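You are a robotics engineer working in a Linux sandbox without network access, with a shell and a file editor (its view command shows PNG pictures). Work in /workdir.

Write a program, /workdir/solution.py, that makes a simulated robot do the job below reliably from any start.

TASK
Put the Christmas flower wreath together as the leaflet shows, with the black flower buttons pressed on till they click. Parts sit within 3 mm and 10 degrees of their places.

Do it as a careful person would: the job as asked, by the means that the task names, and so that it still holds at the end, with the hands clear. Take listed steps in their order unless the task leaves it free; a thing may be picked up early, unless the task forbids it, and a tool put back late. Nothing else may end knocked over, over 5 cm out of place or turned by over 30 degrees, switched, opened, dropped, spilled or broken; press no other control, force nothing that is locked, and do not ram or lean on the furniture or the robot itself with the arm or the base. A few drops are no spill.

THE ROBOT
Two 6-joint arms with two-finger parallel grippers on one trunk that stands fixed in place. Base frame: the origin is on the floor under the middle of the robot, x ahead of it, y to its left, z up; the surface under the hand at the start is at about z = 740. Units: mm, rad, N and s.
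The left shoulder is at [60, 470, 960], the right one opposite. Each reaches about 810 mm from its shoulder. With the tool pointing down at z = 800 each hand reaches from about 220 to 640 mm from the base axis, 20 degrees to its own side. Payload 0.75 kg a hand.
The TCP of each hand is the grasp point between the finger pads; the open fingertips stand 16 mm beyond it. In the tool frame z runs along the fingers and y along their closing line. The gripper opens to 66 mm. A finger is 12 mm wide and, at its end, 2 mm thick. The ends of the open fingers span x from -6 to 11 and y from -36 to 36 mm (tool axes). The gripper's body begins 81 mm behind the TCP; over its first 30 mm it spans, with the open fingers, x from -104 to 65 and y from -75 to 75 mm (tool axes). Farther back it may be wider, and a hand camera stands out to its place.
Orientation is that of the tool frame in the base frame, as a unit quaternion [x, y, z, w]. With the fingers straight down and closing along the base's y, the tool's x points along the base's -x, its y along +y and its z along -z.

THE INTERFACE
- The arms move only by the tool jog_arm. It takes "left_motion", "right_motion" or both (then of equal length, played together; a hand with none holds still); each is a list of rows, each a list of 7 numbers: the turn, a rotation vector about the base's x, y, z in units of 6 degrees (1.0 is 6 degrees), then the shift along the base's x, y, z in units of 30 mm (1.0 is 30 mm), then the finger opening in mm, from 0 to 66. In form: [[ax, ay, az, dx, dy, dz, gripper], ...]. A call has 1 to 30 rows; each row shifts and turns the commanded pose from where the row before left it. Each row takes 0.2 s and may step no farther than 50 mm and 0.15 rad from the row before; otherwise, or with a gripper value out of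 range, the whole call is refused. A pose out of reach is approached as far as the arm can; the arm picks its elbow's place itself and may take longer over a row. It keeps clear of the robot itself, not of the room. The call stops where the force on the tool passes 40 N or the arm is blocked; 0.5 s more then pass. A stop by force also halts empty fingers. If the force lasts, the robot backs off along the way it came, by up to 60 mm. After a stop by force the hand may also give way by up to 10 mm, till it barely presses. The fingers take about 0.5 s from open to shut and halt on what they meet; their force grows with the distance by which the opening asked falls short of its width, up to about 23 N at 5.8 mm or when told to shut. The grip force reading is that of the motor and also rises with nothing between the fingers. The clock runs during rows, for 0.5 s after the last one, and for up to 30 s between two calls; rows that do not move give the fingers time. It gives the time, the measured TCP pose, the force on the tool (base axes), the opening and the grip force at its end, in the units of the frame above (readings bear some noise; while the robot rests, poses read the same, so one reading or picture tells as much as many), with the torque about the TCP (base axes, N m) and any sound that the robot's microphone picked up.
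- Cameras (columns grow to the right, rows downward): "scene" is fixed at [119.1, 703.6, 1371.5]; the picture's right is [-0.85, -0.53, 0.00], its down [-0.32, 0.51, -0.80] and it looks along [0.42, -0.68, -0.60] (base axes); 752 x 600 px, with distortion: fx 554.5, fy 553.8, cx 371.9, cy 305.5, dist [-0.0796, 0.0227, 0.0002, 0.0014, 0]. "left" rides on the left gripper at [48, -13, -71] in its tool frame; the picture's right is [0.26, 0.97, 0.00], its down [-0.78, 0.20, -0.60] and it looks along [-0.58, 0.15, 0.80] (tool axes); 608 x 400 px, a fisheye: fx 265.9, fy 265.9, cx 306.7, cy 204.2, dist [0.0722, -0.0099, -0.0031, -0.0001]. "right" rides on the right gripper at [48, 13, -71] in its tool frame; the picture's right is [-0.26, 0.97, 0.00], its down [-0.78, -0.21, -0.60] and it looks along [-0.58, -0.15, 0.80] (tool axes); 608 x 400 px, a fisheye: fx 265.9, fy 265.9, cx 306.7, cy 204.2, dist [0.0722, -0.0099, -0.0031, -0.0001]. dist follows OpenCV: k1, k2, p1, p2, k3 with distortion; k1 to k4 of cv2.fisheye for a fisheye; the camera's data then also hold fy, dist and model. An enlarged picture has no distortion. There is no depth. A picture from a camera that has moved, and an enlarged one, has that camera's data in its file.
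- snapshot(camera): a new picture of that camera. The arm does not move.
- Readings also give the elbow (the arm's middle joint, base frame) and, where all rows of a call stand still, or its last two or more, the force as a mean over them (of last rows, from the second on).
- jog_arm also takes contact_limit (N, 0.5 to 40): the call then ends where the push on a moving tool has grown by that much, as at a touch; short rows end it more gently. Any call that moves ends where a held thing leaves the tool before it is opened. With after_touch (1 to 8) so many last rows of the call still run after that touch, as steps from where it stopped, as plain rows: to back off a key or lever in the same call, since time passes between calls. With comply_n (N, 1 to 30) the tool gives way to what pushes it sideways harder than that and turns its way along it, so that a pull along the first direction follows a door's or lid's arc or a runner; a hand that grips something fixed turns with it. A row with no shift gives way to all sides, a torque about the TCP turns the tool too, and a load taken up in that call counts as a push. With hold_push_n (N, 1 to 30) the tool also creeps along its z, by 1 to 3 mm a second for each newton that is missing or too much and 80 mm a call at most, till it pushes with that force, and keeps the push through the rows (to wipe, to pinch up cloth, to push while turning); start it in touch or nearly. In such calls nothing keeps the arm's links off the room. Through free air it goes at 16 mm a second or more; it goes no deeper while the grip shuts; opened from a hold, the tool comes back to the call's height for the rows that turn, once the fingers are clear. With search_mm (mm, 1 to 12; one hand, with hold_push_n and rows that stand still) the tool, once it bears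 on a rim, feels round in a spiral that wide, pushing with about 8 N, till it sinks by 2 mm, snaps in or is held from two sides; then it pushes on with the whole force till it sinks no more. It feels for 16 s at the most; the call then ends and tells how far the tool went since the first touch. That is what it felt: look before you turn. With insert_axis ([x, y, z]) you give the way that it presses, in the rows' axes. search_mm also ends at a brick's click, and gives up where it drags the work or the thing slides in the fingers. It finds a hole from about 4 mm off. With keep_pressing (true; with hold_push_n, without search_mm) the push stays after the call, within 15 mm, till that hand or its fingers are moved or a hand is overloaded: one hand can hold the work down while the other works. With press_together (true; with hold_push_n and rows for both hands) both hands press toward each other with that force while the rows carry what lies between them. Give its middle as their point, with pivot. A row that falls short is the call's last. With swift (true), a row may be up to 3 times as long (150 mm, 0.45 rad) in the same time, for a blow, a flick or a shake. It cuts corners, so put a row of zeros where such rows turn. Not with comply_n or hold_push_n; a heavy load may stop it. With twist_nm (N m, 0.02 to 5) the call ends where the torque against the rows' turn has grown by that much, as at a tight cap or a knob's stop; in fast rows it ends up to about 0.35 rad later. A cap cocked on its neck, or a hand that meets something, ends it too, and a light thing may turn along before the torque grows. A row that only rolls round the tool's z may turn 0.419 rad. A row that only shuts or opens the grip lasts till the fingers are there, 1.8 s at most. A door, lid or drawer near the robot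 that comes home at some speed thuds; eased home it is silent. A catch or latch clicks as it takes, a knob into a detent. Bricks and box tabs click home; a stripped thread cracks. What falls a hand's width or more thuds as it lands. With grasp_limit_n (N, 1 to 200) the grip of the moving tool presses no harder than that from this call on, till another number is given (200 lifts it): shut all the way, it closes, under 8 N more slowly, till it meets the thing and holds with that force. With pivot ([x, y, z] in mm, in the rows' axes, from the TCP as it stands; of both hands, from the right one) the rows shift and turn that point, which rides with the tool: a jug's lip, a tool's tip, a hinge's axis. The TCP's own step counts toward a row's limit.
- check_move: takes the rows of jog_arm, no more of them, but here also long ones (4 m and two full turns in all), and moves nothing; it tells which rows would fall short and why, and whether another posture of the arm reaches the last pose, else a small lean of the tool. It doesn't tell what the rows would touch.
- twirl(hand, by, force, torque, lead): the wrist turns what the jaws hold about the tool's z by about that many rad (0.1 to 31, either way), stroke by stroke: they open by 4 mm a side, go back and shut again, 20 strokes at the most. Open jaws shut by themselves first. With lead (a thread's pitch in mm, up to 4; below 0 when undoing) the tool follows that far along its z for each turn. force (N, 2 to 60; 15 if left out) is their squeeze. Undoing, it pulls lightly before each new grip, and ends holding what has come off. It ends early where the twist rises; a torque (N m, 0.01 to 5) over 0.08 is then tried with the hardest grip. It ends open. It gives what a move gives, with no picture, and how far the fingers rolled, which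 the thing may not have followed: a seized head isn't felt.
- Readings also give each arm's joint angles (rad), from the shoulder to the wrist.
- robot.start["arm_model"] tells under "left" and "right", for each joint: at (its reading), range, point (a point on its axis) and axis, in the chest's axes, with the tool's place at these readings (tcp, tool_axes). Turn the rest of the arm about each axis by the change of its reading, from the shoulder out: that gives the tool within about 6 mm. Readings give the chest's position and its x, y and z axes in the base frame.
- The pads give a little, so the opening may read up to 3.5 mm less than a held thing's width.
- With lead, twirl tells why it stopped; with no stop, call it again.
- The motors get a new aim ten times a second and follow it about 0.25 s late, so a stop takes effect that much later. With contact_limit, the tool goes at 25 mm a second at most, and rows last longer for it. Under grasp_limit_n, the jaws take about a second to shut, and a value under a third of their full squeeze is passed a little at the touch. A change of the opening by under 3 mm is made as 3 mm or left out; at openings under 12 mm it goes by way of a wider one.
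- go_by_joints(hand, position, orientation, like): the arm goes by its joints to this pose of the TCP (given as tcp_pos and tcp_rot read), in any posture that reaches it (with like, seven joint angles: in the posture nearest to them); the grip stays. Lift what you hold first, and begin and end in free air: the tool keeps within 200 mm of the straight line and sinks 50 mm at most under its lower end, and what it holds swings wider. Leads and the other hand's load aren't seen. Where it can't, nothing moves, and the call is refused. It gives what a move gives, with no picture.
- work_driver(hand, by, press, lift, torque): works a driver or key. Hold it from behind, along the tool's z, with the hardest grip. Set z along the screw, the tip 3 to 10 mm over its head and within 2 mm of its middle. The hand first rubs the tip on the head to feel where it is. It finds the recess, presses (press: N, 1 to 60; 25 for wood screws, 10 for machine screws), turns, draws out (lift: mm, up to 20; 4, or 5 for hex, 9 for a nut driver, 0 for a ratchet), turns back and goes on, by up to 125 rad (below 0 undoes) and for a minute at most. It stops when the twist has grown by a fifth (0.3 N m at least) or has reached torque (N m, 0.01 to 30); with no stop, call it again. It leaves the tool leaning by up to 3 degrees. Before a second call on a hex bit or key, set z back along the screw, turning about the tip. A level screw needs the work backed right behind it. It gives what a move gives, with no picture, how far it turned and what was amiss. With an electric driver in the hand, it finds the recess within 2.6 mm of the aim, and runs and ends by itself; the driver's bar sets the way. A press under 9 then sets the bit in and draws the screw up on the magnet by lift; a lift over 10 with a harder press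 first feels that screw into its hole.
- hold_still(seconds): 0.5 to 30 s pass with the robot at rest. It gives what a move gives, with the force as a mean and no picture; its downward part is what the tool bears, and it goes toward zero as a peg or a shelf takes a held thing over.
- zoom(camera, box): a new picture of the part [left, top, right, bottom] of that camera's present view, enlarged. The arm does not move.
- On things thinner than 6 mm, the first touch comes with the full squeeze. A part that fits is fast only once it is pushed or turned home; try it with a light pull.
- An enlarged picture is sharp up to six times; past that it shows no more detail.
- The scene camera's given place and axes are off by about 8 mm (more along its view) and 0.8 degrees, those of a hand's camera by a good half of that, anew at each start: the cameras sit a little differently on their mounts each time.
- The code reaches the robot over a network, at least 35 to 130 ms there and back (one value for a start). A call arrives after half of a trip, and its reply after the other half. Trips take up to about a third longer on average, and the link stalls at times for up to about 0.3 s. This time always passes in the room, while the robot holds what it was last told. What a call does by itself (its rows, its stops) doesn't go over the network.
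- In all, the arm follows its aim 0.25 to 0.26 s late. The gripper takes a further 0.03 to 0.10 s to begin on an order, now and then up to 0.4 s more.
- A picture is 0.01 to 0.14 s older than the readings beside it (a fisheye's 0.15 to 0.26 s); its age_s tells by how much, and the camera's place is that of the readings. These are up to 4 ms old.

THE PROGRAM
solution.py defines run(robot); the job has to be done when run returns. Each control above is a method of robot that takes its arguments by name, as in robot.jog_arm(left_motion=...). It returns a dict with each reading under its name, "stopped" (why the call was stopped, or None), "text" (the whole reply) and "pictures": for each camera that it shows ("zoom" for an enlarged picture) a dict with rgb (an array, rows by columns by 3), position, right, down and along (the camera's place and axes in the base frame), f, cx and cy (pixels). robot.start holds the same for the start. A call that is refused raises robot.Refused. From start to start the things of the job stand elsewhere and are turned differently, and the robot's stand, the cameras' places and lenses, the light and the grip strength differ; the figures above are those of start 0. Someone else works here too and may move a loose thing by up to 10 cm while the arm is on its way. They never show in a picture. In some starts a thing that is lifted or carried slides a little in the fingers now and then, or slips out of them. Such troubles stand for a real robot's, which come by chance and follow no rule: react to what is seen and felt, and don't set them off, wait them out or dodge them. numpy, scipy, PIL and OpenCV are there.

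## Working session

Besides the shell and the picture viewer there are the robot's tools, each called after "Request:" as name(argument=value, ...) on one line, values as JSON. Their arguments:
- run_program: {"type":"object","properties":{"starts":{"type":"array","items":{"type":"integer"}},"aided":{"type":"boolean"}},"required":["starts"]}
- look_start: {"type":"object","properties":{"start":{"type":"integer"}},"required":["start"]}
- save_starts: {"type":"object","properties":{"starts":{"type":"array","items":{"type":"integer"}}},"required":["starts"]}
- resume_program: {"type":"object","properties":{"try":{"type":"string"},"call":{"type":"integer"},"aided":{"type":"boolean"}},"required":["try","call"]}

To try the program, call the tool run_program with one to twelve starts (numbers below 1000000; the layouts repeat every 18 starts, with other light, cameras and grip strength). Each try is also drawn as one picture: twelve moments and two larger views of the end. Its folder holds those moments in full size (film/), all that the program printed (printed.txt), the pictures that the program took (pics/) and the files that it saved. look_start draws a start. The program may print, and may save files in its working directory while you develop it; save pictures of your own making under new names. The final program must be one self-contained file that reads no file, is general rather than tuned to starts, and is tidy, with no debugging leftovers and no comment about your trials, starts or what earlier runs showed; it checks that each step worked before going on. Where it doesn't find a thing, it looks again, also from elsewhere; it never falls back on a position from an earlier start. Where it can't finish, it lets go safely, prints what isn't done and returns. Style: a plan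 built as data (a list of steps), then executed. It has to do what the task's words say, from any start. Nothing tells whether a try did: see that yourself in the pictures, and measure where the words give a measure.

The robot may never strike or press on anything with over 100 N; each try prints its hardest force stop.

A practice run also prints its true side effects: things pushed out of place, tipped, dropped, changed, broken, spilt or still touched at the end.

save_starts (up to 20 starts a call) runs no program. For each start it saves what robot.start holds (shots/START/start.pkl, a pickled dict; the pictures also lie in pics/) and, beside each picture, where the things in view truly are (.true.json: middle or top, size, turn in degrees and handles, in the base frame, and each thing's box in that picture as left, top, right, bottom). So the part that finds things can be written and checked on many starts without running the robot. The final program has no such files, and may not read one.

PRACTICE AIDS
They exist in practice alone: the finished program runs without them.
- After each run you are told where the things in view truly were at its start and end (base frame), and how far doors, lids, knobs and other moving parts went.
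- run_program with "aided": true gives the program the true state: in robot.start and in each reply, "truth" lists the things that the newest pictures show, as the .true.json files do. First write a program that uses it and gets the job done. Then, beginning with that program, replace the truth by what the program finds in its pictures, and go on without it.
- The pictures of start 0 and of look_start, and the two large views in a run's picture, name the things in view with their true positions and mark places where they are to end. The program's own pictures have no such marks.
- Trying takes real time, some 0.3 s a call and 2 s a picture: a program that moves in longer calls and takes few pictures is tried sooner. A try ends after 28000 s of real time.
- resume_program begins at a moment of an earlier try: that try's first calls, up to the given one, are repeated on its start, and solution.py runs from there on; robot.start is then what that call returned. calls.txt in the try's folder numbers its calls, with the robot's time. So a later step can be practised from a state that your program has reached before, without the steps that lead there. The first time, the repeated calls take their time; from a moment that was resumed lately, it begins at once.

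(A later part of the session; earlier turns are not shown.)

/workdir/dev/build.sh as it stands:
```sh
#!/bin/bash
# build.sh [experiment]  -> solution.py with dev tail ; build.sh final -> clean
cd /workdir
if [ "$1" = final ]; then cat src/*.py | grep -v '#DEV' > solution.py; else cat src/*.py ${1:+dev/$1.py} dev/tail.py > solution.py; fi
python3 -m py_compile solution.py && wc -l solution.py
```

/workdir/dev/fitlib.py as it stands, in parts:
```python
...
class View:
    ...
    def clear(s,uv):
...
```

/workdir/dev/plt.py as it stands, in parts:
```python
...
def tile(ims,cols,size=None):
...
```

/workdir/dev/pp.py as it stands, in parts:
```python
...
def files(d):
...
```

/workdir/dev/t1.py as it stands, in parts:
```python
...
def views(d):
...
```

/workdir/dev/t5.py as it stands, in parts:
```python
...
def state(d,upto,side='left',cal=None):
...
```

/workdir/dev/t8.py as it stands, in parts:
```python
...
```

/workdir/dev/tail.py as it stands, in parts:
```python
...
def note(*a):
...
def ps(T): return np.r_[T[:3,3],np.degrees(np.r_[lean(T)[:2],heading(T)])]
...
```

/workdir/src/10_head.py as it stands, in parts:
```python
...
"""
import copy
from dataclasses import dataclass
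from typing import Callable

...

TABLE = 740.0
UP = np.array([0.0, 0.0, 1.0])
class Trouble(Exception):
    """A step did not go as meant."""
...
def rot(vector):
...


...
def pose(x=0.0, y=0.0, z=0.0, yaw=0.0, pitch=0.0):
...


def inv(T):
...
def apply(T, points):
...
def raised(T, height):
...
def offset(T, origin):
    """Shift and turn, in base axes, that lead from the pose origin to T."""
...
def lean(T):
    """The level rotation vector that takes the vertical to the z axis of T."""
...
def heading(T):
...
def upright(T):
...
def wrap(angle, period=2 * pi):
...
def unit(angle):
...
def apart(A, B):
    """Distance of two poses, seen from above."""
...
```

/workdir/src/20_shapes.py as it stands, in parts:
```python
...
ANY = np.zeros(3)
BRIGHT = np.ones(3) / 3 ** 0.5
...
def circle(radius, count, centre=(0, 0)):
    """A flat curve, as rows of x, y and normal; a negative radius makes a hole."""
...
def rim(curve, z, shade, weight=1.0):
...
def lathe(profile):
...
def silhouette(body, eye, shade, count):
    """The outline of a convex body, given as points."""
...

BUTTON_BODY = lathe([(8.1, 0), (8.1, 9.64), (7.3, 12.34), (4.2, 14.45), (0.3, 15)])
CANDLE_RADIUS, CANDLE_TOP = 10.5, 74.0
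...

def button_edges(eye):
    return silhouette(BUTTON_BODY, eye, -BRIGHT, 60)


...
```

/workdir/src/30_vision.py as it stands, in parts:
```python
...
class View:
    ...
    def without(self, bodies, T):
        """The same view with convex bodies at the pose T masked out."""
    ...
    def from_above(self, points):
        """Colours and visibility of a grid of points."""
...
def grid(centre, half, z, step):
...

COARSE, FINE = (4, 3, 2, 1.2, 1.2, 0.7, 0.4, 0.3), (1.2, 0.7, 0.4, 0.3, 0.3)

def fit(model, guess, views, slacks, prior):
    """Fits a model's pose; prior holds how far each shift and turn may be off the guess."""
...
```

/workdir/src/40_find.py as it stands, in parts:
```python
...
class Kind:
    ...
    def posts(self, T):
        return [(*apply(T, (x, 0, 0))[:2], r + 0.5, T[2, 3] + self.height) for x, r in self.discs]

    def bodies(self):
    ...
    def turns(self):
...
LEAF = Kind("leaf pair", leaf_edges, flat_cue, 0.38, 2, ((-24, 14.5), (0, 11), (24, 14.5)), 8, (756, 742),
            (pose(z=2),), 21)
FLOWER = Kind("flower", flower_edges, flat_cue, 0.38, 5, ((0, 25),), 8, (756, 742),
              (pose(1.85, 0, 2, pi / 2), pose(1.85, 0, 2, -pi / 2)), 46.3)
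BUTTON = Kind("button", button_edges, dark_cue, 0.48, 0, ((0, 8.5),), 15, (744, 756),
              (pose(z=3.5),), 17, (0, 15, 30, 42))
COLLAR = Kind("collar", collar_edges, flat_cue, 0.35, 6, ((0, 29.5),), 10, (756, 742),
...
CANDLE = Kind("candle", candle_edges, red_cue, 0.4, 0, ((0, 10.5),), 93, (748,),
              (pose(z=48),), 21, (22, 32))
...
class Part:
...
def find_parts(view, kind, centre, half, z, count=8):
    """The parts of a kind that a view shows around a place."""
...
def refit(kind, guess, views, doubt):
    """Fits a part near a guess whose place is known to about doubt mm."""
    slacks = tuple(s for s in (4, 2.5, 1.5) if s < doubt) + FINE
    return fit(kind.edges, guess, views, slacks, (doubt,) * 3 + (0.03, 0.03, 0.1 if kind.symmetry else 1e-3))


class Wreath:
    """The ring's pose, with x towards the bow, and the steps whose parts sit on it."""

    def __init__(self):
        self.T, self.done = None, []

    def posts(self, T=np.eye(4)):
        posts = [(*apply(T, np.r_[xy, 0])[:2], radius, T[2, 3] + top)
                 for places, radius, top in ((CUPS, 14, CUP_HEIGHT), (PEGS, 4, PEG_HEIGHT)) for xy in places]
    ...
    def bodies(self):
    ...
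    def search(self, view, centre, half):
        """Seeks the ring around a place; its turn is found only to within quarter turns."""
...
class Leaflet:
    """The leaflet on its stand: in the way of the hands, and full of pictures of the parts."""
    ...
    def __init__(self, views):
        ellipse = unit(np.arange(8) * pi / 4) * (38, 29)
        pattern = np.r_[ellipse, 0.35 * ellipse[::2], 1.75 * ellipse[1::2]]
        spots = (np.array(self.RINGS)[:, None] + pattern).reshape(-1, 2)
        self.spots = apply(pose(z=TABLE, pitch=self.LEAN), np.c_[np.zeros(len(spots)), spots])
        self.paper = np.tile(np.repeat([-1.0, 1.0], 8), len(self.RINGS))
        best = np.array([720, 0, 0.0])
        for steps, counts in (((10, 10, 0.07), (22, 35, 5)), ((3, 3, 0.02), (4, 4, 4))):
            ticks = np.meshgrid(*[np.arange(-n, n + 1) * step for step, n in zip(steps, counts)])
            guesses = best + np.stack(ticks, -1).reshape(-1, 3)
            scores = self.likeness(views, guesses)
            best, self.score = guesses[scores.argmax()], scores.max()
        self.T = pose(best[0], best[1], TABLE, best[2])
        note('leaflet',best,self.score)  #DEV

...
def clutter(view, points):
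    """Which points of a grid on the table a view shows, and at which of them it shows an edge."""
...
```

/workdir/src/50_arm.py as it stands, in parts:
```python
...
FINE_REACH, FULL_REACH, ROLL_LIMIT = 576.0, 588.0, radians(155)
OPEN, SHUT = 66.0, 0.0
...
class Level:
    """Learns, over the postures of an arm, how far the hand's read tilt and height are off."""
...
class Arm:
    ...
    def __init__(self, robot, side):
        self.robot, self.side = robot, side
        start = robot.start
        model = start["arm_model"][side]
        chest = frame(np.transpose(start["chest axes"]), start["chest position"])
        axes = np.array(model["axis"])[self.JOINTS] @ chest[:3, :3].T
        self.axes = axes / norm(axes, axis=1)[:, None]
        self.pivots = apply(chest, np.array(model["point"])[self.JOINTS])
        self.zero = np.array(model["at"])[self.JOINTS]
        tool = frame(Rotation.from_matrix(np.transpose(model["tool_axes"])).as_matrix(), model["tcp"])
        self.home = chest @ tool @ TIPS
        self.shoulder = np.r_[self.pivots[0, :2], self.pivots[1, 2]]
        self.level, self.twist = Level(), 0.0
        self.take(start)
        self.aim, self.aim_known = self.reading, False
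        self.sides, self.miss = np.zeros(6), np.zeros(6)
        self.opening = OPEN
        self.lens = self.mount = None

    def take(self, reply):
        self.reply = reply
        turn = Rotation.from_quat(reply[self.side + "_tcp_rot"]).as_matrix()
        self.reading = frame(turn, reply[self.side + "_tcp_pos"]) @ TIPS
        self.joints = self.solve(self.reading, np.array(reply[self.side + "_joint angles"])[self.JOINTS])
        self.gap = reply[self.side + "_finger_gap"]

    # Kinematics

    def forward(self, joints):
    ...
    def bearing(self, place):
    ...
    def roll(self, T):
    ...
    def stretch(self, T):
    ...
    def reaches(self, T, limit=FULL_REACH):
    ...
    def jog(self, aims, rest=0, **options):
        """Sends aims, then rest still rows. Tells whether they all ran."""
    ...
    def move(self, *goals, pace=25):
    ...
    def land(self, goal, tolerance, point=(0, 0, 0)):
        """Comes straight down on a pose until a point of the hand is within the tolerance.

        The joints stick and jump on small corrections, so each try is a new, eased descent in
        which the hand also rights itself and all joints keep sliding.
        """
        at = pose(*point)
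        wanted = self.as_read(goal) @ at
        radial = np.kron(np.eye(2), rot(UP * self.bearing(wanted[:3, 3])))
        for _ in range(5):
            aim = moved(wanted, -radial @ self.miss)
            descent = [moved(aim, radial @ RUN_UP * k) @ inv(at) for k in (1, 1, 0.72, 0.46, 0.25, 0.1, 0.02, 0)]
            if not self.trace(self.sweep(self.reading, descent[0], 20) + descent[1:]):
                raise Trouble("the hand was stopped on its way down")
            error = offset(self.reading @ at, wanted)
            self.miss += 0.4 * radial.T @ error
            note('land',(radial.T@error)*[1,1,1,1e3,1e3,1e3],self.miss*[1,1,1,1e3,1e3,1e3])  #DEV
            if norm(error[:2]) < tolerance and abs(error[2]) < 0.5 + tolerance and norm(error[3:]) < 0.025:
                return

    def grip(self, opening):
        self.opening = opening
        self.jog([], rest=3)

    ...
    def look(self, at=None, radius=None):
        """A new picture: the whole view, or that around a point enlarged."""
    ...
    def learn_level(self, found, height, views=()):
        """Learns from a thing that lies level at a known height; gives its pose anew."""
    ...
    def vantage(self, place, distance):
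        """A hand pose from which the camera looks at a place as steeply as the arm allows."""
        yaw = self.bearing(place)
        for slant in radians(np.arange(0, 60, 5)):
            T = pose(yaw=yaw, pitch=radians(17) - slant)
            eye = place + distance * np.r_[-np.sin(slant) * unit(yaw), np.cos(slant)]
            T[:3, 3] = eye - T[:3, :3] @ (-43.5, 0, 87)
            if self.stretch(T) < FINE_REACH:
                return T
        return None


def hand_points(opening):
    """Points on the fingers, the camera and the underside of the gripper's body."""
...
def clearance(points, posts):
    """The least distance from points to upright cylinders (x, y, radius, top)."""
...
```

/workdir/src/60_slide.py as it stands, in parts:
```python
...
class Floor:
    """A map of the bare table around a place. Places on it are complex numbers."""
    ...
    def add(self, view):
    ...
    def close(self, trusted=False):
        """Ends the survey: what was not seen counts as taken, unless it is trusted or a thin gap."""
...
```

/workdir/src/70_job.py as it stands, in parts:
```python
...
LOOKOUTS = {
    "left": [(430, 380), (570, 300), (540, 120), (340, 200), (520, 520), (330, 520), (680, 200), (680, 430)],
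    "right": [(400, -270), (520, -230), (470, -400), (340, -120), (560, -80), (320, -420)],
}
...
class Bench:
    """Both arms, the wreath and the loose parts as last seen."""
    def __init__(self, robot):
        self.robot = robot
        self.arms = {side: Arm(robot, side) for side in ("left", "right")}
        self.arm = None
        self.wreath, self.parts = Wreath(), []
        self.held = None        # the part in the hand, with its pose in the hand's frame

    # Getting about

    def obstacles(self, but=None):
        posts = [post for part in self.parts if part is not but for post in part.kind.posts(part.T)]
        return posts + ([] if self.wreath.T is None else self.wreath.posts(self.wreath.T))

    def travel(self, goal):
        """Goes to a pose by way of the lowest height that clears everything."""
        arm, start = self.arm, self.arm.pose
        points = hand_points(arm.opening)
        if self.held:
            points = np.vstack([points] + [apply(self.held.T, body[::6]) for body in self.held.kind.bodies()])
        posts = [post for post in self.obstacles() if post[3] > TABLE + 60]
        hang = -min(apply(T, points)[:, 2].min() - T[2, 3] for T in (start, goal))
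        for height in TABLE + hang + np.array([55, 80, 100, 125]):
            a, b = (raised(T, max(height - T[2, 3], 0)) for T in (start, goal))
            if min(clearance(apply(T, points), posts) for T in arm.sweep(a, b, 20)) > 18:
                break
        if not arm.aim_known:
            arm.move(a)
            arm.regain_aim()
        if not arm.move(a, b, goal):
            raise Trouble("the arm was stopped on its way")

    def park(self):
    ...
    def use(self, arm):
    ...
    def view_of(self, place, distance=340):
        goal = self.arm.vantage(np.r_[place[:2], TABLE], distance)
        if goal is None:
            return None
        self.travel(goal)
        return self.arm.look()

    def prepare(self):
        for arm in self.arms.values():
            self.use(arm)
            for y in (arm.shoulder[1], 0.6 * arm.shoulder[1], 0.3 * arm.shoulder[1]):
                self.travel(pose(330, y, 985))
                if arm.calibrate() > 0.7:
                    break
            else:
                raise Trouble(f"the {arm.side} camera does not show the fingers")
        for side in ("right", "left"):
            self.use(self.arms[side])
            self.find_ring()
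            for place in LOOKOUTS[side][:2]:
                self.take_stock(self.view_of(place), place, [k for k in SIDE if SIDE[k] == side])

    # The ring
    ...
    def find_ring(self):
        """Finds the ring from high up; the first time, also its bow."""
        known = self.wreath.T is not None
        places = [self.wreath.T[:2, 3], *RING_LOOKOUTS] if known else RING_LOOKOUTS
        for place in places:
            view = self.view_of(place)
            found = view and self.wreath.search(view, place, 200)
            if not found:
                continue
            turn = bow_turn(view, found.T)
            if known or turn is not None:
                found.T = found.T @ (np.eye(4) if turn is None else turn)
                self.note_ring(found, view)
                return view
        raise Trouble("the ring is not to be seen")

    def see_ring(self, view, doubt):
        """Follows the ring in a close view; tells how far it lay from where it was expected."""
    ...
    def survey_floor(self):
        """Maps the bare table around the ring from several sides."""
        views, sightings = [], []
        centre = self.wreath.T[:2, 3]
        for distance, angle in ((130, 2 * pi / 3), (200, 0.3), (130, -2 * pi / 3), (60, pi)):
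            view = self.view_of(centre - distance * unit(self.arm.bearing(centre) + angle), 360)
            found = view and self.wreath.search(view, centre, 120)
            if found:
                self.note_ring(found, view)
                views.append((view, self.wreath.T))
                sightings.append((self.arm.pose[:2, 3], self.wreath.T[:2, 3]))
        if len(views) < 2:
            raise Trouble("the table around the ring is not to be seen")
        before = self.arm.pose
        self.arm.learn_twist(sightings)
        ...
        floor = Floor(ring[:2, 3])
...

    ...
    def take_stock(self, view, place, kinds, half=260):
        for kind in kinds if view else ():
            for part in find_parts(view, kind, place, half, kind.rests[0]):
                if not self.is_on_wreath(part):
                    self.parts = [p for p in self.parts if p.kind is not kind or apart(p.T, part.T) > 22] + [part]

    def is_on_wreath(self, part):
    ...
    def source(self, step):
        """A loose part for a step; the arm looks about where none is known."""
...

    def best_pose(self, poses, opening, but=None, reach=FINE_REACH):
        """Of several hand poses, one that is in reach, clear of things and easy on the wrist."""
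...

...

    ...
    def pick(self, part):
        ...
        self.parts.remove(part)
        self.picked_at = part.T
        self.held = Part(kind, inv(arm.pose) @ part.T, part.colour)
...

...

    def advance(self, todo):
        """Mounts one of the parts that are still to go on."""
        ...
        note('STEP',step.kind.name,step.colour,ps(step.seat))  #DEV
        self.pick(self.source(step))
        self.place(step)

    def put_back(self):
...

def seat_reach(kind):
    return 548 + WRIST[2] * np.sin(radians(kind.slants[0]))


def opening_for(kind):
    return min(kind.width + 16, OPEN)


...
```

View /workdir/pics/a.png

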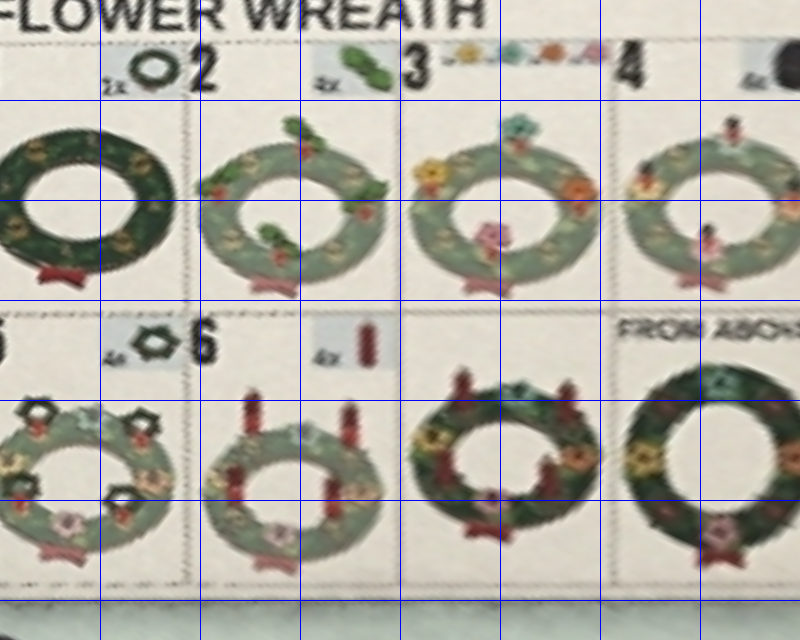

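```bash
cd /workdir && sed -i 's/((10, 10, 0.07), (22, 35, 5))/((12, 12, 0.08), (17, 27, 3))/' src/40_find.py && dev/build.sh && cd dev && python3 t8.py 013_start0 013_start5 013_start9 013_start12 021_start15 021_start28 016_start0 017_start0
```

```text
1604 solution.py
013_start0 left leaflet [699. -72.   0.] 0.57 0.3
013_start0 right leaflet [702.   -84.    -0.08] 0.50 0.1
013_start5 left leaflet [693.   180.    -0.16] 0.41 0.3
013_start9 left leaflet [738.    -9.     0.06] 0.45 0.3
013_start9 right leaflet [744.    30.     0.08] 0.53 0.2
013_start12 left leaflet [732. -60.   0.] 0.55 0.3
013_start12 right leaflet [744.   -39.     0.02] 0.45 0.2
021_start15 right leaflet [684.   168.     0.04] 0.34 0.2
021_start15 left leaflet [681.   168.     0.14] 0.50 0.2
021_start28 right leaflet [681.   150.    -0.04] 0.61 0.2
016_start0 right leaflet [702.   -84.    -0.08] 0.50 0.3
016_start0 left leaflet [702. -72.   0.] 0.55 0.1
017_start0 right leaflet [705.   -84.    -0.08] 0.49 0.3
017_start0 left leaflet [708.   -75.    -0.02] 0.53 0.1
```

View /workdir/pics/a.png

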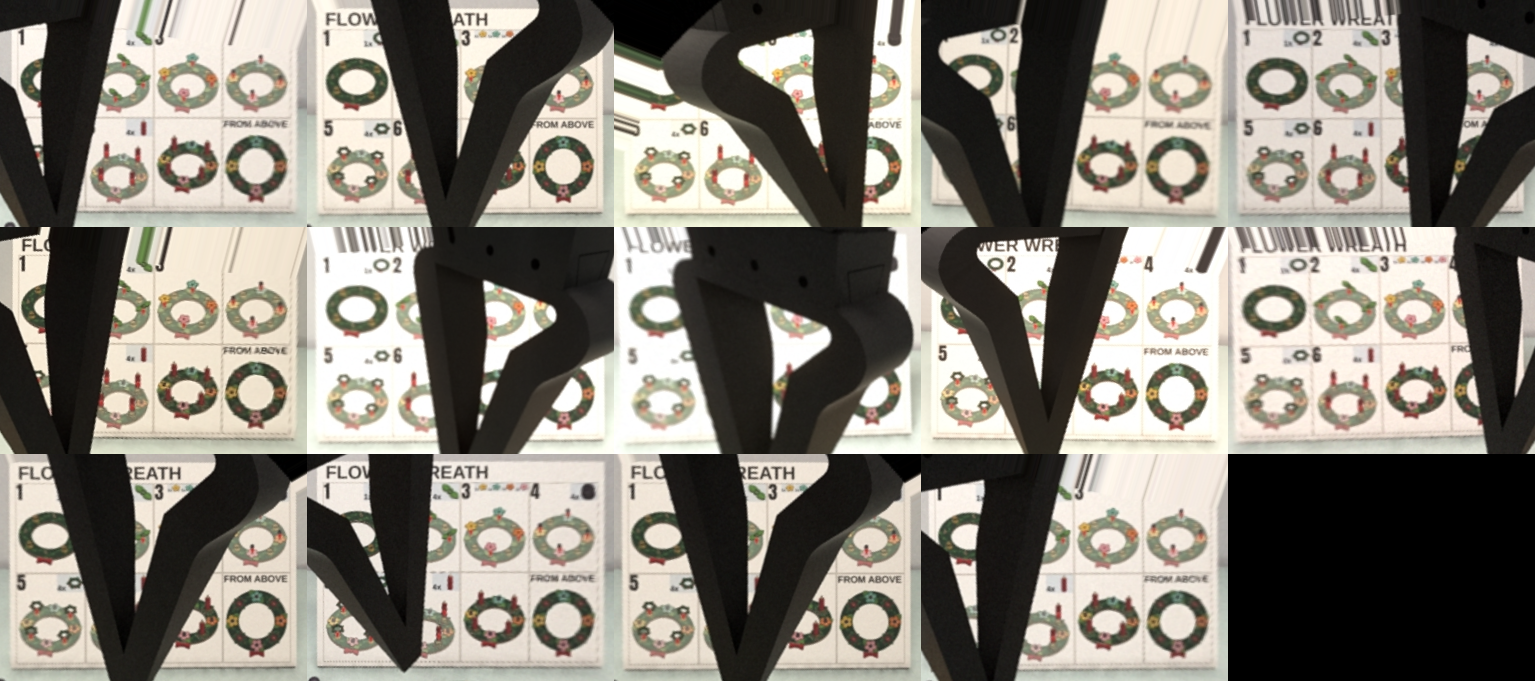

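```bash
cd /workdir && python3 - <<'E'
def sub(p,*pairs):
    s=open(p).read()
    for a,b in pairs:
        assert a in s,(p,a)
        s=s.replace(a,b)
    open(p,'w').write(s)
def between(p,a,b,new):
    s=open(p).read(); i=s.index(a); j=s.index(b,i) if b else len(s); open(p,'w').write(s[:i]+new+s[j:])
open('dev/ed.py','w').write('''def sub(p,*pairs):
    p='/workdir/src/'+p; s=open(p).read()
    for a,b in pairs:
        assert a in s,(p,a)
        s=s.replace(a,b)
    open(p,'w').write(s)
def between(p,a,b,new):
    p='/workdir/src/'+p; s=open(p).read(); i=s.index(a); j=s.index(b,i) if b else len(s); open(p,'w').write(s[:i]+new+s[j:])
''')
sub('src/20_shapes.py',
 ('BUTTON_BODY = lathe([(8.1, 0), (8.1, 9.64), (7.3, 12.34), (4.2, 14.45), (0.3, 15)])',
  'BUTTON_PROFILE = np.array([(3.2, 0), (8, 0), (8, 10.3), (7.2, 12.4), (4.2, 14.4), (0.3, 15)])\nBUTTON_BODY = lathe(BUTTON_PROFILE)'),
 ('''def button_edges(eye):
    return silhouette(BUTTON_BODY, eye, -BRIGHT, 60)
''','''def creases(profile, eye):
    """The circles at the corners of a turned body's profile, but for the last, where they show."""
    rows, before = [], False
    for (r, z), (dr, dz) in zip(profile, np.diff(profile, axis=0)):
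        curve = circle(r, int(4 * r))
        sight = eye - np.c_[curve[:, :2], np.full(len(curve), z)]
        after = (dz * (sight[:, :2] * curve[:, 2:]).sum(1) - dr * sight[:, 2]) > 0.1 * np.hypot(dr, dz) * norm(eye)
        rows.append(rim(curve, z, ANY, after | before))
        before = after
    return np.vstack(rows)


def button_edges(eye):
    outline = silhouette(BUTTON_BODY, eye, -BRIGHT, 60)
    return outline if norm(eye) > 200 else np.r_[outline, creases(BUTTON_PROFILE[:5], eye)]
'''))
sub('src/40_find.py',
 ('''        return [(*apply(T, (x, 0, 0))[:2], r + 0.5, T[2, 3] + self.height) for x, r in self.discs]
''','''        levels = [self.height] if T[2, 2] > 0.95 else np.linspace(0, self.height, 8)
        return [(*p[:2], r + 0.5, p[2] + r * norm(T[:2, 2]))
                for x, r in self.discs for p in apply(T, [(x, 0, z) for z in levels])]

    def middle(self, T):
        return apply(T, UP * self.height / 2)
'''),
 ('''15, (744, 756),
              (pose(z=3.5),), 17, (0, 15, 30, 42))''','''15, (746,),
              (pose(z=5.5),), 16)'''),
 ('''class Wreath:''','''def button_pose(view, middle):
    """Fits a button in an enlarged view, whether it stands, lies or stands on its head."""
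    ways = [(0, 0), (0, pi)] + [(yaw, pi / 2) for yaw in np.arange(12) * pi / 6]
    fits = [fit(button_edges, pose(*middle, *way) @ pose(z=-7.5), [view], (2.5, 1.5, 1, 0.6, 0.4) + SHARP,
                (3, 3, 5, 0.01, 0.01, 0.3 if way[1] == pi / 2 else 1e-3)) for way in ways]
    note('ways',np.array([f.quality for f in fits]))  #DEV
    return max(fits, key=lambda f: f.quality)


class Wreath:'''),
 ('''if s < doubt) + FINE
    return fit(kind.edges, guess, views, slacks, (doubt,) * 3 + (0.03, 0.03, 0.1 if kind.symmetry else 1e-3))''',
  '''if s < doubt) + FINE + (SHARP if views[0].fisheye is None else ())
    return fit(kind.edges, guess, views, slacks, (doubt,) * 3 + (0.03, 0.03, 0.1 if kind.symmetry else 1e-3))'''))
sub('src/30_vision.py',('COARSE, FINE = (4, 3, 2, 1.2, 1.2, 0.7, 0.4, 0.3), (1.2, 0.7, 0.4, 0.3, 0.3)','FINE, SHARP = (1.2, 0.7, 0.4, 0.3, 0.3), (0.2, 0.15, 0.15)      # slacks in mm, round by round'))
sub('src/50_arm.py',
 ('''        self.gap = reply[self.side + "_finger_gap"]
''','''        self.gap = reply[self.side + "_finger_gap"]
        self.sounds += re.findall("snap|click|pop", str(reply.get("heard")))
        if reply.get("heard"): note('HEARD',reply["heard"])  #DEV
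'''),
 ('''        self.level, self.twist = Level(), 0.0
''','''        self.level, self.twist, self.sounds = Level(), 0.0, []
'''),
 ('''    def grip(self, opening):''','''    def push(self, depth):
        """Lowers the aim, which presses on what the hand bears on. Gives the force read upward."""
        self.jog([raised(self.aim, -depth)], rest=1)
        return self.reply[self.side + "_wrist_force"][2]

    def grip(self, opening):'''))
sub('src/10_head.py',('import copy\n','import copy\nimport re\n'))

J='src/70_job.py'
sub(J,('''        self.held = None        # the part in the hand, with its pose in the hand's frame
''','''        self.held = None        # the part in the hand, with its pose in the hand's frame
        self.leaflets = {}      # as each arm sees it
        self.stands = []        # where parts have been taken from their boards
        self.rubble = []        # low things around the part that is being picked
'''),
('''        return posts + ([] if self.wreath.T is None else self.wreath.posts(self.wreath.T))
''','''        if self.arm in self.leaflets:
            posts += self.leaflets[self.arm].posts()
        return posts + ([] if self.wreath.T is None else self.wreath.posts(self.wreath.T))
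'''),
('np.array([55, 80, 100, 125])','np.array([55, 80, 100, 125, 160])'),
('''            self.find_ring()
            for place in LOOKOUTS[side][:2]:
''','''            self.find_ring()
            self.leaflets[self.arm] = Leaflet([self.view_of(self.wreath.T[:2, 3] + (90, y)) for y in (-60, 60)])
            for place in LOOKOUTS[side][:2]:
'''),
('''        for kind in kinds if view else ():
            for part in find_parts(view, kind, place, half, kind.rests[0]):
''','''        leaflet = self.leaflets[self.arm]
        view = view.without(leaflet.bodies(), leaflet.T)
        for kind in kinds:
            for part in find_parts(view, kind, place, half, kind.rests[0]):
'''),
('''        if goal is None:
            return None
        self.travel(goal)''','''        self.travel(goal)'''),
('found = view and self.wreath.search(view, place, 200)','found = self.wreath.search(view, place, 200)'),
('found = view and self.wreath.search(view, centre, 120)','found = self.wreath.search(view, centre, 120)'),
)
sub('src/50_arm.py',('''            if self.stretch(T) < FINE_REACH:
                return T
        return None
''','''            if self.stretch(T) < FINE_REACH:
                return T
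        return self.vantage(place - np.r_[40 * unit(yaw), 0], distance)
'''))
between(J,'    def best_pose(','    def advance(','''    def best_pose(self, poses, opening, but=None, reach=FINE_REACH, ground=TABLE):
        """Of several hand poses, one that is in reach, clear of things and easy on the wrist."""
        arm, points = self.arm, hand_points(opening)
        posts = np.array(self.obstacles(but) + (self.rubble if but else []))

        def cost(T):
            near = posts[norm(posts[:, :2] - T[:2, 3], axis=1) < 220]
            room = clearance(apply(T, points), near)
            return (2 * max(0, 6 - room) + 100 * (room < -1) + abs(arm.roll(T)) + 6 * norm(lean(T))
                    + max(0, arm.stretch(T) - 545) / 12)
        costs = [(cost(T), k) for k, T in enumerate(poses) if arm.reaches(T, reach)]
        note('pose cost',min(costs,default=(999.,))[0],len(costs))  #DEV
        return poses[min(costs)[1]] if costs and min(costs)[0] < 100 else None

    def choose_grip(self, part):
        """A hand pose on a part, and by how much to pitch it if it has to be set down anew first."""
        for grips, pitch in grip_choices(part):
            hand = self.best_pose(grips, opening_for(part.kind), part, FULL_REACH - 4)
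            if hand is not None:
                return hand, pitch
        raise Trouble(f"the {part.kind.name} is out of reach")

    def close_view(self, kind, T):
        return self.arm.look(kind.middle(T), 20) if kind is BUTTON else self.arm.look()

    def see_part(self, part, half):
        """Finds a part anew near its last place, and what lies around it."""
        arm, kind, view = self.arm, part.kind, self.arm.look()
        place = kind.middle(part.T)
        for z in (place[2] - kind.height / 2, *kind.rests):
            near = [p for p in find_parts(view, kind, place, half, z, 3)
                    if p.colour == part.colour and not self.is_on_wreath(p)]
            if near:
                break
        else:
            self.parts.remove(part)
            raise Trouble(f"the {kind.name} is not where it was")
        T = min(near, key=lambda p: norm(p.T[:2, 3] - place[:2])).T
        found = button_pose(self.close_view(kind, T), kind.middle(T)) if kind is BUTTON else refit(kind, T, [view], 6)
        note('see',ps(found.T),found.quality,found.doubt)  #DEV
        if found.quality < kind.least:
            self.parts.remove(part)
            raise Trouble(f"what looked like a {kind.name} is none")
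        if kind.symmetry and abs(found.T[2, 3] - kind.rests[0]) < 7 and norm(lean(found.T)) < 0.06:
            found.T = arm.learn_level(found, kind.rests[0], [view])
        part.T = settled(found.T)
        if kind is BUTTON:
            points = grid(kind.middle(part.T), 36, kind.middle(part.T)[2] - 4, 2.0)
            edges = clutter(view.without([BUTTON_BODY * 1.15], part.T), points)[1]
            self.rubble = [(x, y, 0, z + 5) for x, y, z in points[edges]]

    def see_held(self, view, doubt):
        """Measures how the held part sits in the hand."""
        arm, held = self.arm, self.held
        if held.kind is BUTTON:
            view = self.close_view(BUTTON, arm.pose @ held.T)
        for wider in (doubt, 6):
            found = refit(held.kind, arm.pose @ held.T, [view], wider)
            note('held',ps(inv(arm.pose)@found.T),found.quality,'gap',arm.gap)  #DEV
            if found.quality > held.kind.least * 0.9 and arm.gap > 5:
                held.T = inv(arm.pose) @ found.T
                return
        raise Trouble(f"the {held.kind.name} is not in the hand")

    def pick(self, part):
        """Picks a part up. Gives None if it is held ready to mount, else the pitch to set it down with."""
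        arm, kind = self.arm, part.kind
        arm.opening, self.rubble = opening_for(kind), []
        hand, pitch = self.choose_grip(part)
        for _ in range(3):
            self.travel(raised(hand, part.T[2, 3] + kind.height + 40 - hand[2, 3]))
            self.see_part(part, 25)
            hand, pitch = self.choose_grip(part)
            if apart(hand, arm.pose) < 14 and norm(offset(hand, arm.pose)[3:]) < 0.4:
                break
        grip = inv(part.T) @ hand
        for _ in range(3):
            arm.land(part.T @ grip, 1.2)
            found = refit(kind, part.T, [self.close_view(kind, part.T)], 3)
            error = offset(found.T @ grip, arm.pose)
            note('at grip',error[:3],np.degrees(error[3:]),found.quality)  #DEV
            if found.quality < kind.least * 0.9:
                raise Trouble(f"the {kind.name} is not between the fingers")
            part.T = settled(found.T)
            if norm(error[:2]) < 2 and abs(error[2]) < 1.5:
                break
        arm.grip(SHUT)
        note('gap',arm.gap)  #DEV
        if not -4.5 < arm.gap - kind.width < 2:
            raise Trouble(f"the fingers missed the {kind.name}")
        self.parts.remove(part)
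        self.taken_from = part.T
        if kind.symmetry and part.T[2, 3] > kind.rests[0] - 3:
            self.stands.append(part.T[:2, 3])
        self.held = Part(kind, inv(arm.pose) @ part.T, part.colour)
        arm.move(raised(arm.pose, 20), raised(arm.pose, 35), pace=8)
        return pitch

    def let_go(self, opening, rise):
        self.arm.grip(opening)
        self.held = None
        self.arm.move(raised(self.arm.pose, rise), pace=12)

    def free_spot(self):
        """A bare place on the board, between the stands that this arm has emptied."""
        shoulder = self.arm.shoulder[:2]
        stands = [s for s in self.stands if s[1] * shoulder[1] > 0]
        middle = np.mean(stands, 0)
        floor = Floor(middle)
        for place in (middle, middle - 60 * unit(self.arm.bearing(middle))):
            floor.add(self.view_of(place, 280))
        floor.close()
        spots = np.array([a + k * (b - a) for a in stands for b in stands for k in (0.2, 0.35, 0.5)])
        worth = np.minimum(floor.room(spots @ (1, 1j)), 26) - abs(norm(spots - shoulder, axis=1) - 370) / 20
        note('spot',spots[worth.argmax()],worth.max())  #DEV
        return spots[worth.argmax()]

    def set_down(self, spot, pitch):
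        """Puts the held button on the board, pitched so that it tips over the way it should."""
        arm, held = self.arm, self.held
        was = rot(-UP * heading(arm.pose)) @ arm.pose[:3, :3]
        tilt = pose(pitch=np.arctan2(was[0, 2], was[2, 2]) + pitch)
        middle, body = held.kind.middle(tilt @ held.T), apply(tilt @ held.T, BUTTON_BODY)
        shift = pose(-middle[0], -middle[1], BOARD + 1 - body[:, 2].min())
        hand = self.best_pose([pose(*spot) @ turn @ shift @ tilt for turn in held.kind.turns()], OPEN / 2)
        if hand is None:
            raise Trouble("there is no room to set the button down")
        self.travel(raised(hand, 30))
        arm.land(hand, 1.0)
        self.parts.append(Part(held.kind, pose(*spot, BOARD)))
        self.let_go(OPEN / 2, 40)

    def hand_at(self, step):
        """The hand's poses that put the held part on a seat."""
        return [self.wreath.T @ step.seat @ turn @ inv(self.held.T) for turn in step.kind.turns()]

    def place(self, step):
        arm, kind = self.arm, step.kind
        rise = step.entry - step.seat[2, 3]

        def goal():
            return min(self.hand_at(step), key=lambda T: abs(wrap(heading(T) - heading(hand))))

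        def observe(doubt):
            view = arm.look()
            self.see_held(view, doubt)
            return self.see_ring(view, doubt)

        def misfit():
            observe(1)
            error = offset(arm.pose @ self.held.T, goal() @ self.held.T)
            note('misfit',rot(-UP*heading(arm.pose))@error[:3],np.degrees(error[3:]))  #DEV
            return error

        for _ in range(3):
            hand = self.best_pose(self.hand_at(step), kind.width + 8, reach=FULL_REACH - 4)
            if hand is None:
                raise Trouble("the seat is out of reach")
            self.travel(raised(hand, rise + 28))
            if observe(6) < 15:
                break
        else:
            raise Trouble("the ring does not stay in sight")
        for attempt in range(5):
            for _ in range(3):
                arm.land(raised(goal(), rise + 2.5), 0.6, self.held.T[:3, 3])
                error = misfit()
                if norm(error[:2]) < 0.8 and norm(error[3:]) < 0.04:
                    break
            arm.move(raised(arm.pose, -error[2] - 1.5), pace=4)
            height = misfit()[2]
            if kind is BUTTON and height < 5:
                if self.press():
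                    break
                misfit()  #DEV
            elif height < 1.2 or kind is CANDLE:
                break
            arm.move(raised(goal(), rise + 5), pace=8)
        else:
            raise Trouble(f"the {kind.name} does not go on")
        self.let_go(kind.width + 10, max(35, kind.height - kind.grips[0][2, 3] + 12))
        self.check(step)

    def press(self):
        """Presses down harder and harder until it clicks, then takes the push back."""
        arm, depth = self.arm, 0
        arm.sounds.clear()
        while depth < 60 and not arm.sounds:
            force = arm.push(2.5)
            depth += 2.5
            note('push',depth,force,ps(arm.pose))  #DEV
            if force > 33 or arm.reply["stopped"]:
                break
        if not arm.reply["stopped"]:
            arm.push(-depth)
        return bool(arm.sounds) and arm.sounds[-1] != "pop"

    def check(self, step):
        view = self.arm.look()
        self.wreath.done.append(step)
        self.see_ring(view, 1.5)
        seat = self.wreath.T @ step.seat
        found = refit(step.kind, seat, [self.close_view(BUTTON, seat) if step.kind is BUTTON else view], 3)
        error = inv(seat) @ found.T
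        note('CHECK',step.kind.name,ps(error),found.quality)  #DEV

''')
sub(J,('''        self.pick(self.source(step))
        self.place(step)
''','''        for _ in range(5):
            part = self.source(step)
            pitch = self.pick(part)
            if pitch is None:
                return self.place(step)
            self.set_down(self.free_spot(), pitch)
        raise Trouble(f"the {step.kind.name} will not stand up")
'''),('self.picked_at','self.taken_from'),
('''def seat_reach(kind):''','''def settled(T):
    """A pose as it is at rest on a level ground: standing, lying or on its head."""
    if abs(T[2, 2]) > 0.7:
        return upright(T) if T[2, 2] > 0 else pose(*T[:3, 3], pitch=pi)
    return pose(*T[:3, 3], np.arctan2(T[1, 2], T[0, 2]), pi / 2)


def grip_choices(part):
    """Sets of hand poses on a part, the best first, each with the pitch that the part then needs.

    A pitch of None means that the part can be mounted from that grip. A button that is far off
    is first brought near; one that lies, or stands on its head, is tipped up a quarter turn at a time.
    """
    kind, T = part.kind, part.T

    def standing(slants):
        return [T @ turn @ grip @ pose(pitch=-radians(slant))
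                for turn in kind.turns() for grip in kind.grips for slant in slants]

    def tipped(yaws, pitches):
        return [pose(*apply(T, UP * 6), yaw, radians(pitch)) @ pose(z=-2.5) for yaw in yaws for pitch in pitches]

    if T[2, 2] > 0.7:
        yield standing(kind.slants), None
        if kind is BUTTON:
            yield standing((15, 30, 42)), 0.0
        return
    head = np.arctan2(T[1, 2], T[0, 2])
    fore, back = ([head], [head + pi]) if T[2, 2] > -0.7 else [np.arange(24) * pi / 12] * 2
    for first, last in ((33, 30), (22, 36)):
        yield tipped(back, [-first]), radians(first + min(last, 33))
        yield tipped(fore, [min(first, 30)]), -radians(min(first, 30) + max(last, 35))
    yield tipped([*fore, *back], (0, -15, 15, -30, 30, -42)), 0.0


def seat_reach(kind):'''),
('return min(kind.width + 16, OPEN)','return min(kind.width + (12 if kind is BUTTON else 16), OPEN)'))
sub('src/10_head.py',('TABLE = 740.0','TABLE, BOARD = 740.0, 748.0'))
sub(J,('''        floor = Floor(middle)
        for place in (middle, middle - 60 * unit(self.arm.bearing(middle))):
            floor.add(self.view_of(place, 280))
''','''        floor = Floor(middle)
        for place in (middle, middle - 60 * unit(self.arm.bearing(middle))):
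            floor.add(self.view_of(place, 280).without([BUTTON_BODY], self.arm.pose @ self.held.T))
'''))
E
cat > dev/x4.py <<'E'
def run(robot):
    b=Bench(robot); b.prepare(); a=b.arm
    b.stands=[p.T[:2,3] for p in b.parts if p.kind in(LEAF,FLOWER)]
    b.take_stock(b.view_of((540,120)),(540,120),[BUTTON]); b.take_stock(b.view_of((340,200)),(340,200),[BUTTON])
    a.opening=28
    for p in [p for p in b.parts if p.kind is BUTTON]:
        note('BUTTON',ps(p.T)); T=b.choose_grip(p)[0]
        b.travel(raised(T,50)); b.see_part(p,25); T,pitch=b.choose_grip(p); note('grip',ps(T),pitch,len(b.rubble))
    b.use(b.arms['right']); b.find_ring(); a=b.arm
    for p in [p for p in b.parts if p.kind is CANDLE][:2]:
        note('CANDLE',ps(p.T)); p.T=pose(*p.T[:2,3],748); T=b.choose_grip(p)[0]
        b.travel(raised(T,85)); a.look(); a.look(apply(p.T,(0,0,50)),60)
    b.park()
E
dev/build.sh x4
```

```text
1752 solution.py
```

Request:
run_program(starts=[15])

```text
start 15: the program ran to its end; ended at 65 s after 40 calls; force stops 0; side effects: none; picture: runs/022_start15/film.png
truly, at the start (base frame, mm): wreath ring middle [438.0, 117.0, 759.0], turned -177.0 degrees; wooden leaf pair middle [358.0, 517.0, 760.0], turned -178.0 degrees; pink wooden flower middle [530.0, 461.0, 760.0], turned 92.0 degrees; holly collar middle [358.0, -123.0, 761.0], turned 109.0 degrees; red battery candle middle [537.0, -122.0, 794.0], turned 79.0 degrees; wooden leaf pair middle [361.0, 453.0, 760.0], turned -178.0 degrees; orange wooden flower middle [451.0, 522.0, 760.0], turned 117.0 degrees; holly collar middle [340.0, -221.0, 761.0], turned 109.0 degrees; red battery candle middle [526.0, -177.0, 794.0], turned 79.0 degrees; wooden leaf pair middle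 [363.0, 389.0, 760.0], turned -178.0 degrees; teal wooden flower middle [456.0, 394.0, 760.0], turned 142.0 degrees; holly collar middle [447.0, -140.0, 761.0], turned 109.0 degrees; red battery candle middle [516.0, -232.0, 794.0], turned 79.0 degrees; wooden leaf pair middle [365.0, 325.0, 760.0], turned -178.0 degrees; yellow wooden flower middle [534.0, 332.0, 760.0], turned 167.0 degrees; holly collar middle [428.0, -238.0, 761.0], turned 109.0 degrees
truly, at the end (base frame, mm): wreath ring middle [438.0, 117.0, 759.0], turned -177.0 degrees; wooden leaf pair middle [358.0, 517.0, 760.0], turned -178.0 degrees; pink wooden flower middle [530.0, 461.0, 760.0], turned 92.0 degrees; holly collar middle [358.0, -123.0, 761.0], turned 109.0 degrees; red battery candle middle [537.0, -122.0, 794.0], turned 79.0 degrees; wooden leaf pair middle [361.0, 453.0, 760.0], turned -178.0 degrees; orange wooden flower middle [451.0, 522.0, 760.0], turned 117.0 degrees; holly collar middle [340.0, -221.0, 761.0], turned 109.0 degrees; red battery candle middle [526.0, -177.0, 794.0], turned 79.0 degrees; wooden leaf pair middle [363.0, 389.0, 760.0], turned -178.0 degrees; teal wooden flower middle [456.0, 394.0, 760.0], turned 142.0 degrees; holly collar middle [447.0, -140.0, 761.0], turned 109.0 degrees; red battery candle middle [516.0, -232.0, 794.0], turned 79.0 degrees; wooden leaf pair middle [365.0, 325.0, 760.0], turned -178.0 degrees; yellow wooden flower middle [534.0, 332.0, 760.0], turned 167.0 degrees; holly collar middle [428.0, -238.0, 761.0], turned 109.0 degrees
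n views])
                   ~~~~~^^^^^^^^^^^^^^^^^^^^^^^
  File "solution.py", line 415, in match
    rows = model(apply(inv(T), view.T[:3, 3]))
  File "solution.py", line 271, in button_edges
    return outline if norm(eye) > 200 else np.r_[outline, creases(BUTTON_PROFILE[:5], eye)]
                                                          ~~~~~~~^^^^^^^^^^^^^^^^^^^^^^^^^
  File "solution.py", line 264, in creases
    rows.append(rim(curve, z, ANY, after | before))
                                   ~~~~~~^~~~~~~~
ValueError: operands could not be broadcast together with shapes (32,) (12,)
```

```bash
cd /workdir && sed -i 's/curve = circle(r, int(4 \* r))/curve = circle(r, 32)/' src/20_shapes.py && dev/build.sh x4 && cat > dev/t9.py <<'E'
from t5 import *
for d,ns in (('021_start28',(31,34)),('021_start15',(33,))):
    arms,V=state(d,99)
    for n in ns:
        P,g,v=V[n]; w=V[n-1][2]; q=find_parts(w,BUTTON,P[:2,3],30,744,3)[0]
        f=button_pose(v,BUTTON.middle(q.T)); print(ps(q.T).round(1),ps(f.T).round(1),S.NOTES[-1],f.doubt.round(2))
        part=Part(BUTTON,settled(f.T))
        for T in (part.T,part.T@pose(pitch=pi/2),part.T@pose(pitch=pi)): print([(len(g),p) for g,p in grip_choices(Part(BUTTON,T))]) if n==33 else 0
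E
cd dev; python3 t9.py
```

```text
1752 solution.py
[ 3.294e+02  2.824e+02  7.335e+02  3.000e-01 -3.000e-01 -0.000e+00] [ 3.282e+02  2.825e+02  7.377e+02  1.000e-01 -2.000e-01 -0.000e+00] ways [0.61 0.49 0.25 0.25 0.2  0.25 0.2  0.23 0.24 0.22 0.21 0.25 0.21 0.26] [0.14 0.06 0.34 0.01 0.01 0.  ]
[ 5.786e+02  3.238e+02  7.350e+02  3.000e-01 -1.000e-01 -0.000e+00] [ 5.777e+02  3.237e+02  7.385e+02  2.000e-01 -0.000e+00 -0.000e+00] ways [0.64 0.49 0.28 0.29 0.21 0.19 0.23 0.25 0.26 0.24 0.26 0.23 0.17 0.23] [0.12 0.08 0.33 0.01 0.01 0.  ]
[ 4.846e+02  5.903e+02  7.364e+02 -4.000e-01 -2.000e-01  0.000e+00] [ 4.842e+02  5.904e+02  7.389e+02 -2.000e-01 -4.000e-01 -0.000e+00] ways [0.69 0.57 0.27 0.29 0.26 0.19 0.24 0.22 0.24 0.26 0.21 0.22 0.23 0.18] [0.13 0.08 0.35 0.01 0.01 0.  ]
[(24, None), (72, 0.0)]
[(1, np.float64(1.0995574287564276)), (1, np.float64(-1.1344640137963142)), (1, np.float64(0.9599310885968813)), (1, np.float64(-1.0122909661567112)), (12, 0.0)]
[(24, np.float64(1.0995574287564276)), (24, np.float64(-1.1344640137963142)), (24, np.float64(0.9599310885968813)), (24, np.float64(-1.0122909661567112)), (288, 0.0)]
```

Request:
run_program(starts=[15])

```text
start 15: the program ran to its end; ended at 68 s after 44 calls; force stops 0; side effects: none; picture: runs/023_start15/film.png
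truly, at the start (base frame, mm): wreath ring middle [438.0, 117.0, 759.0], turned -177.0 degrees; wooden leaf pair middle [358.0, 517.0, 760.0], turned -178.0 degrees; pink wooden flower middle [530.0, 461.0, 760.0], turned 92.0 degrees; holly collar middle [358.0, -123.0, 761.0], turned 109.0 degrees; red battery candle middle [537.0, -122.0, 794.0], turned 79.0 degrees; wooden leaf pair middle [361.0, 453.0, 760.0], turned -178.0 degrees; orange wooden flower middle [451.0, 522.0, 760.0], turned 117.0 degrees; holly collar middle [340.0, -221.0, 761.0], turned 109.0 degrees; red battery candle middle [526.0, -177.0, 794.0], turned 79.0 degrees; wooden leaf pair middle [363.0, 389.0, 760.0], turned -178.0 degrees; teal wooden flower middle [456.0, 394.0, 760.0], turned 142.0 degrees; holly collar middle [447.0, -140.0, 761.0], turned 109.0 degrees; red battery candle middle [516.0, -232.0, 794.0], turned 79.0 degrees; wooden leaf pair middle [365.0, 325.0, 760.0], turned -178.0 degrees; yellow wooden flower middle [534.0, 332.0, 760.0], turned 167.0 degrees; holly collar middle [428.0, -238.0, 761.0], turned 109.0 degrees
truly, at the end (base frame, mm): wreath ring middle [438.0, 117.0, 759.0], turned -177.0 degrees; wooden leaf pair middle [358.0, 517.0, 760.0], turned -178.0 degrees; pink wooden flower middle [530.0, 461.0, 760.0], turned 92.0 degrees; holly collar middle [358.0, -123.0, 761.0], turned 109.0 degrees; red battery candle middle [537.0, -122.0, 794.0], turned 79.0 degrees; wooden leaf pair middle [361.0, 453.0, 760.0], turned -178.0 degrees; orange wooden flower middle [451.0, 522.0, 760.0], turned 117.0 degrees; holly collar middle [340.0, -221.0, 761.0], turned 109.0 degrees; red battery candle middle [526.0, -177.0, 794.0], turned 79.0 degrees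; wooden leaf pair middle [363.0, 389.0, 760.0], turned -178.0 degrees; teal wooden flower middle [456.0, 394.0, 760.0], turned 142.0 degrees; holly collar middle [447.0, -140.0, 761.0], turned 109.0 degrees; red battery candle middle [516.0, -232.0, 794.0], turned 79.0 degrees; wooden leaf pair middle [365.0, 325.0, 760.0], turned -178.0 degrees; yellow wooden flower middle [534.0, 332.0, 760.0], turned 167.0 degrees; holly collar middle [428.0, -238.0, 761.0], turned 109.0 degrees
Traceback (most recent call last):
  File "solution.py", line 1743, in run
    try: _run(REC)
         ~~~~^^^^^
  File "solution.py", line 1702, in run
    note('BUTTON',ps(p.T)); T=b.choose_grip(p)[0]
                              ~~~~~~~~~~~~~^^^
  File "solution.py", line 1411, in choose_grip
    raise Trouble(f"the {part.kind.name} is out of reach")
<run_path>.Trouble: the button is out of reach
```

```bash
cd /workdir && grep -h 'BUTTON\|found button\|see\|ways\|grip\|leaflet\|pose cost' runs/023_start15/notes.txt | cut -c1-130; cat > dev/zz.py <<'E'
"all zooms of a run: zz.py run [from to]"
from pp import *
F=files(sys.argv[1]); a,b=map(int,sys.argv[2:4]) if len(sys.argv)>2 else (0,9999); ims=[]
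for n,f in F.items():
    if 'zoom' in f and a<=n<=b:
        im=cv2.resize(cv2.imread(f),(310,310),interpolation=cv2.INTER_AREA); cv2.putText(im,str(n),(3,15),0,0.55,(255,0,255),2); ims.append(im)
cv2.imwrite('/workdir/pics/a.png',plt.tile(ims[:15],min(5,len(ims))))
E
python3 dev/zz.py 023_start15
```

```text
[19 29] leaflet [684.  168.    0.1] 0.72
[30 48] leaflet [681.   168.     0.12] 0.69
[32 51] found button None [575.95 396.52 741.72  -0.06  -0.19   0.  ] 0.99
[32 51] found button None [475.13 593.42 741.87   0.09  -0.03   0.  ] 1.00
[32 51] found button None [451.17 460.75 741.27   0.17  -0.05  -0.  ] 1.00
[34 54] found button None [573.97 394.82 742.47   0.19   0.01  -0.  ] 0.99
[34 54] found button None [448.22 458.82 747.9   -0.03  -0.03  -0.  ] 0.99
[36 57] found button None [569.05 393.6  747.15   0.04   0.03   0.  ] 0.96
[36 57] found button None [ 432.62 -142.28  746.63    0.02   -0.02   -0.  ] 0.48
[38 60] found button None [569.5  401.97 745.49  -0.     0.    -0.  ] 0.86
[38 60] BUTTON [475.13 593.42 741.87   0.09  -0.03   0.  ]
[38 60] pose cost 0.04 21
[40 65] found button None [485.25 593.89 735.96   0.33   0.1   -0.  ] 0.82
[41 65] ways [0.7  0.53 0.24 0.26 0.24 0.19 0.21 0.22 0.25 0.25 0.21 0.21 0.24 0.2 ]
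[41 65] see [484.65 593.92 738.36   0.39  -0.29  -0.  ] 0.70 [0.13 0.08 0.41 0.01 0.01 0.  ]
[41 65] pose cost 8.64 21
[41 65] grip [484.65 593.92 743.86   0.     0.    15.  ] None 176
[41 65] BUTTON [448.22 458.82 747.9   -0.03  -0.03  -0.  ]
[41 65] pose cost 0.03 21
[43 68] found button None [455.26 457.21 753.38   0.28   0.04  -0.  ] 0.80
[44 68] ways [0.81 0.54 0.2  0.18 0.24 0.21 0.25 0.18 0.22 0.21 0.17 0.19 0.22 0.21]
[44 68] see [454.9  457.37 755.4    0.51  -0.78   0.  ] 0.81 [0.11 0.06 0.31 0.01 0.01 0.  ]
[44 68] pose cost 6.82 21
[44 68] grip [454.9  457.37 760.9    0.     0.    45.  ] None 179
[44 68] BUTTON [ 432.62 -142.28  746.63    0.02   -0.02   -0.  ]
[44 68] pose cost 999.00 0
[44 68] pose cost 153.60 1
    note('BUTTON',ps(p.T)); T=b.choose_grip(p)[0]
  File "solution.py", line 1411, in choose_grip
```

View /workdir/pics/a.png

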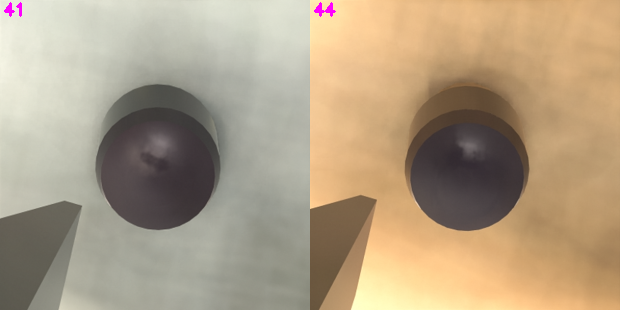

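```bash
cd /workdir && cat > dev/t10.py <<'E'
from t5 import *
arms,V=state('023_start15',99); ims=[]
for n in (40,43):
    w=V[n][2]; q=find_parts(w,BUTTON,V[n][0][:2,3],30,746,3)[0]; T=settled(button_pose(V[n+1][2],BUTTON.middle(q.T)).T)
    pts=grid(BUTTON.middle(T),36,BUTTON.middle(T)[2]-4,2.0); v=w.without([BUTTON_BODY*1.15],T); seen,e=clutter(v,pts)
    im=np.uint8(v.from_above(pts)[0])[:,:,::-1].copy(); im[~seen]//=2; im[e]=(255,0,255); ims.append(cv2.resize(im,(200,200),interpolation=0))
top=np.hstack([V[n][2].rgb[:,:,::-1] for n in (32,38)]+[np.vstack(ims)])
cv2.imwrite('/workdir/pics/a.png',top)
E
cd dev; python3 t10.py
```

```text
(no output)
```

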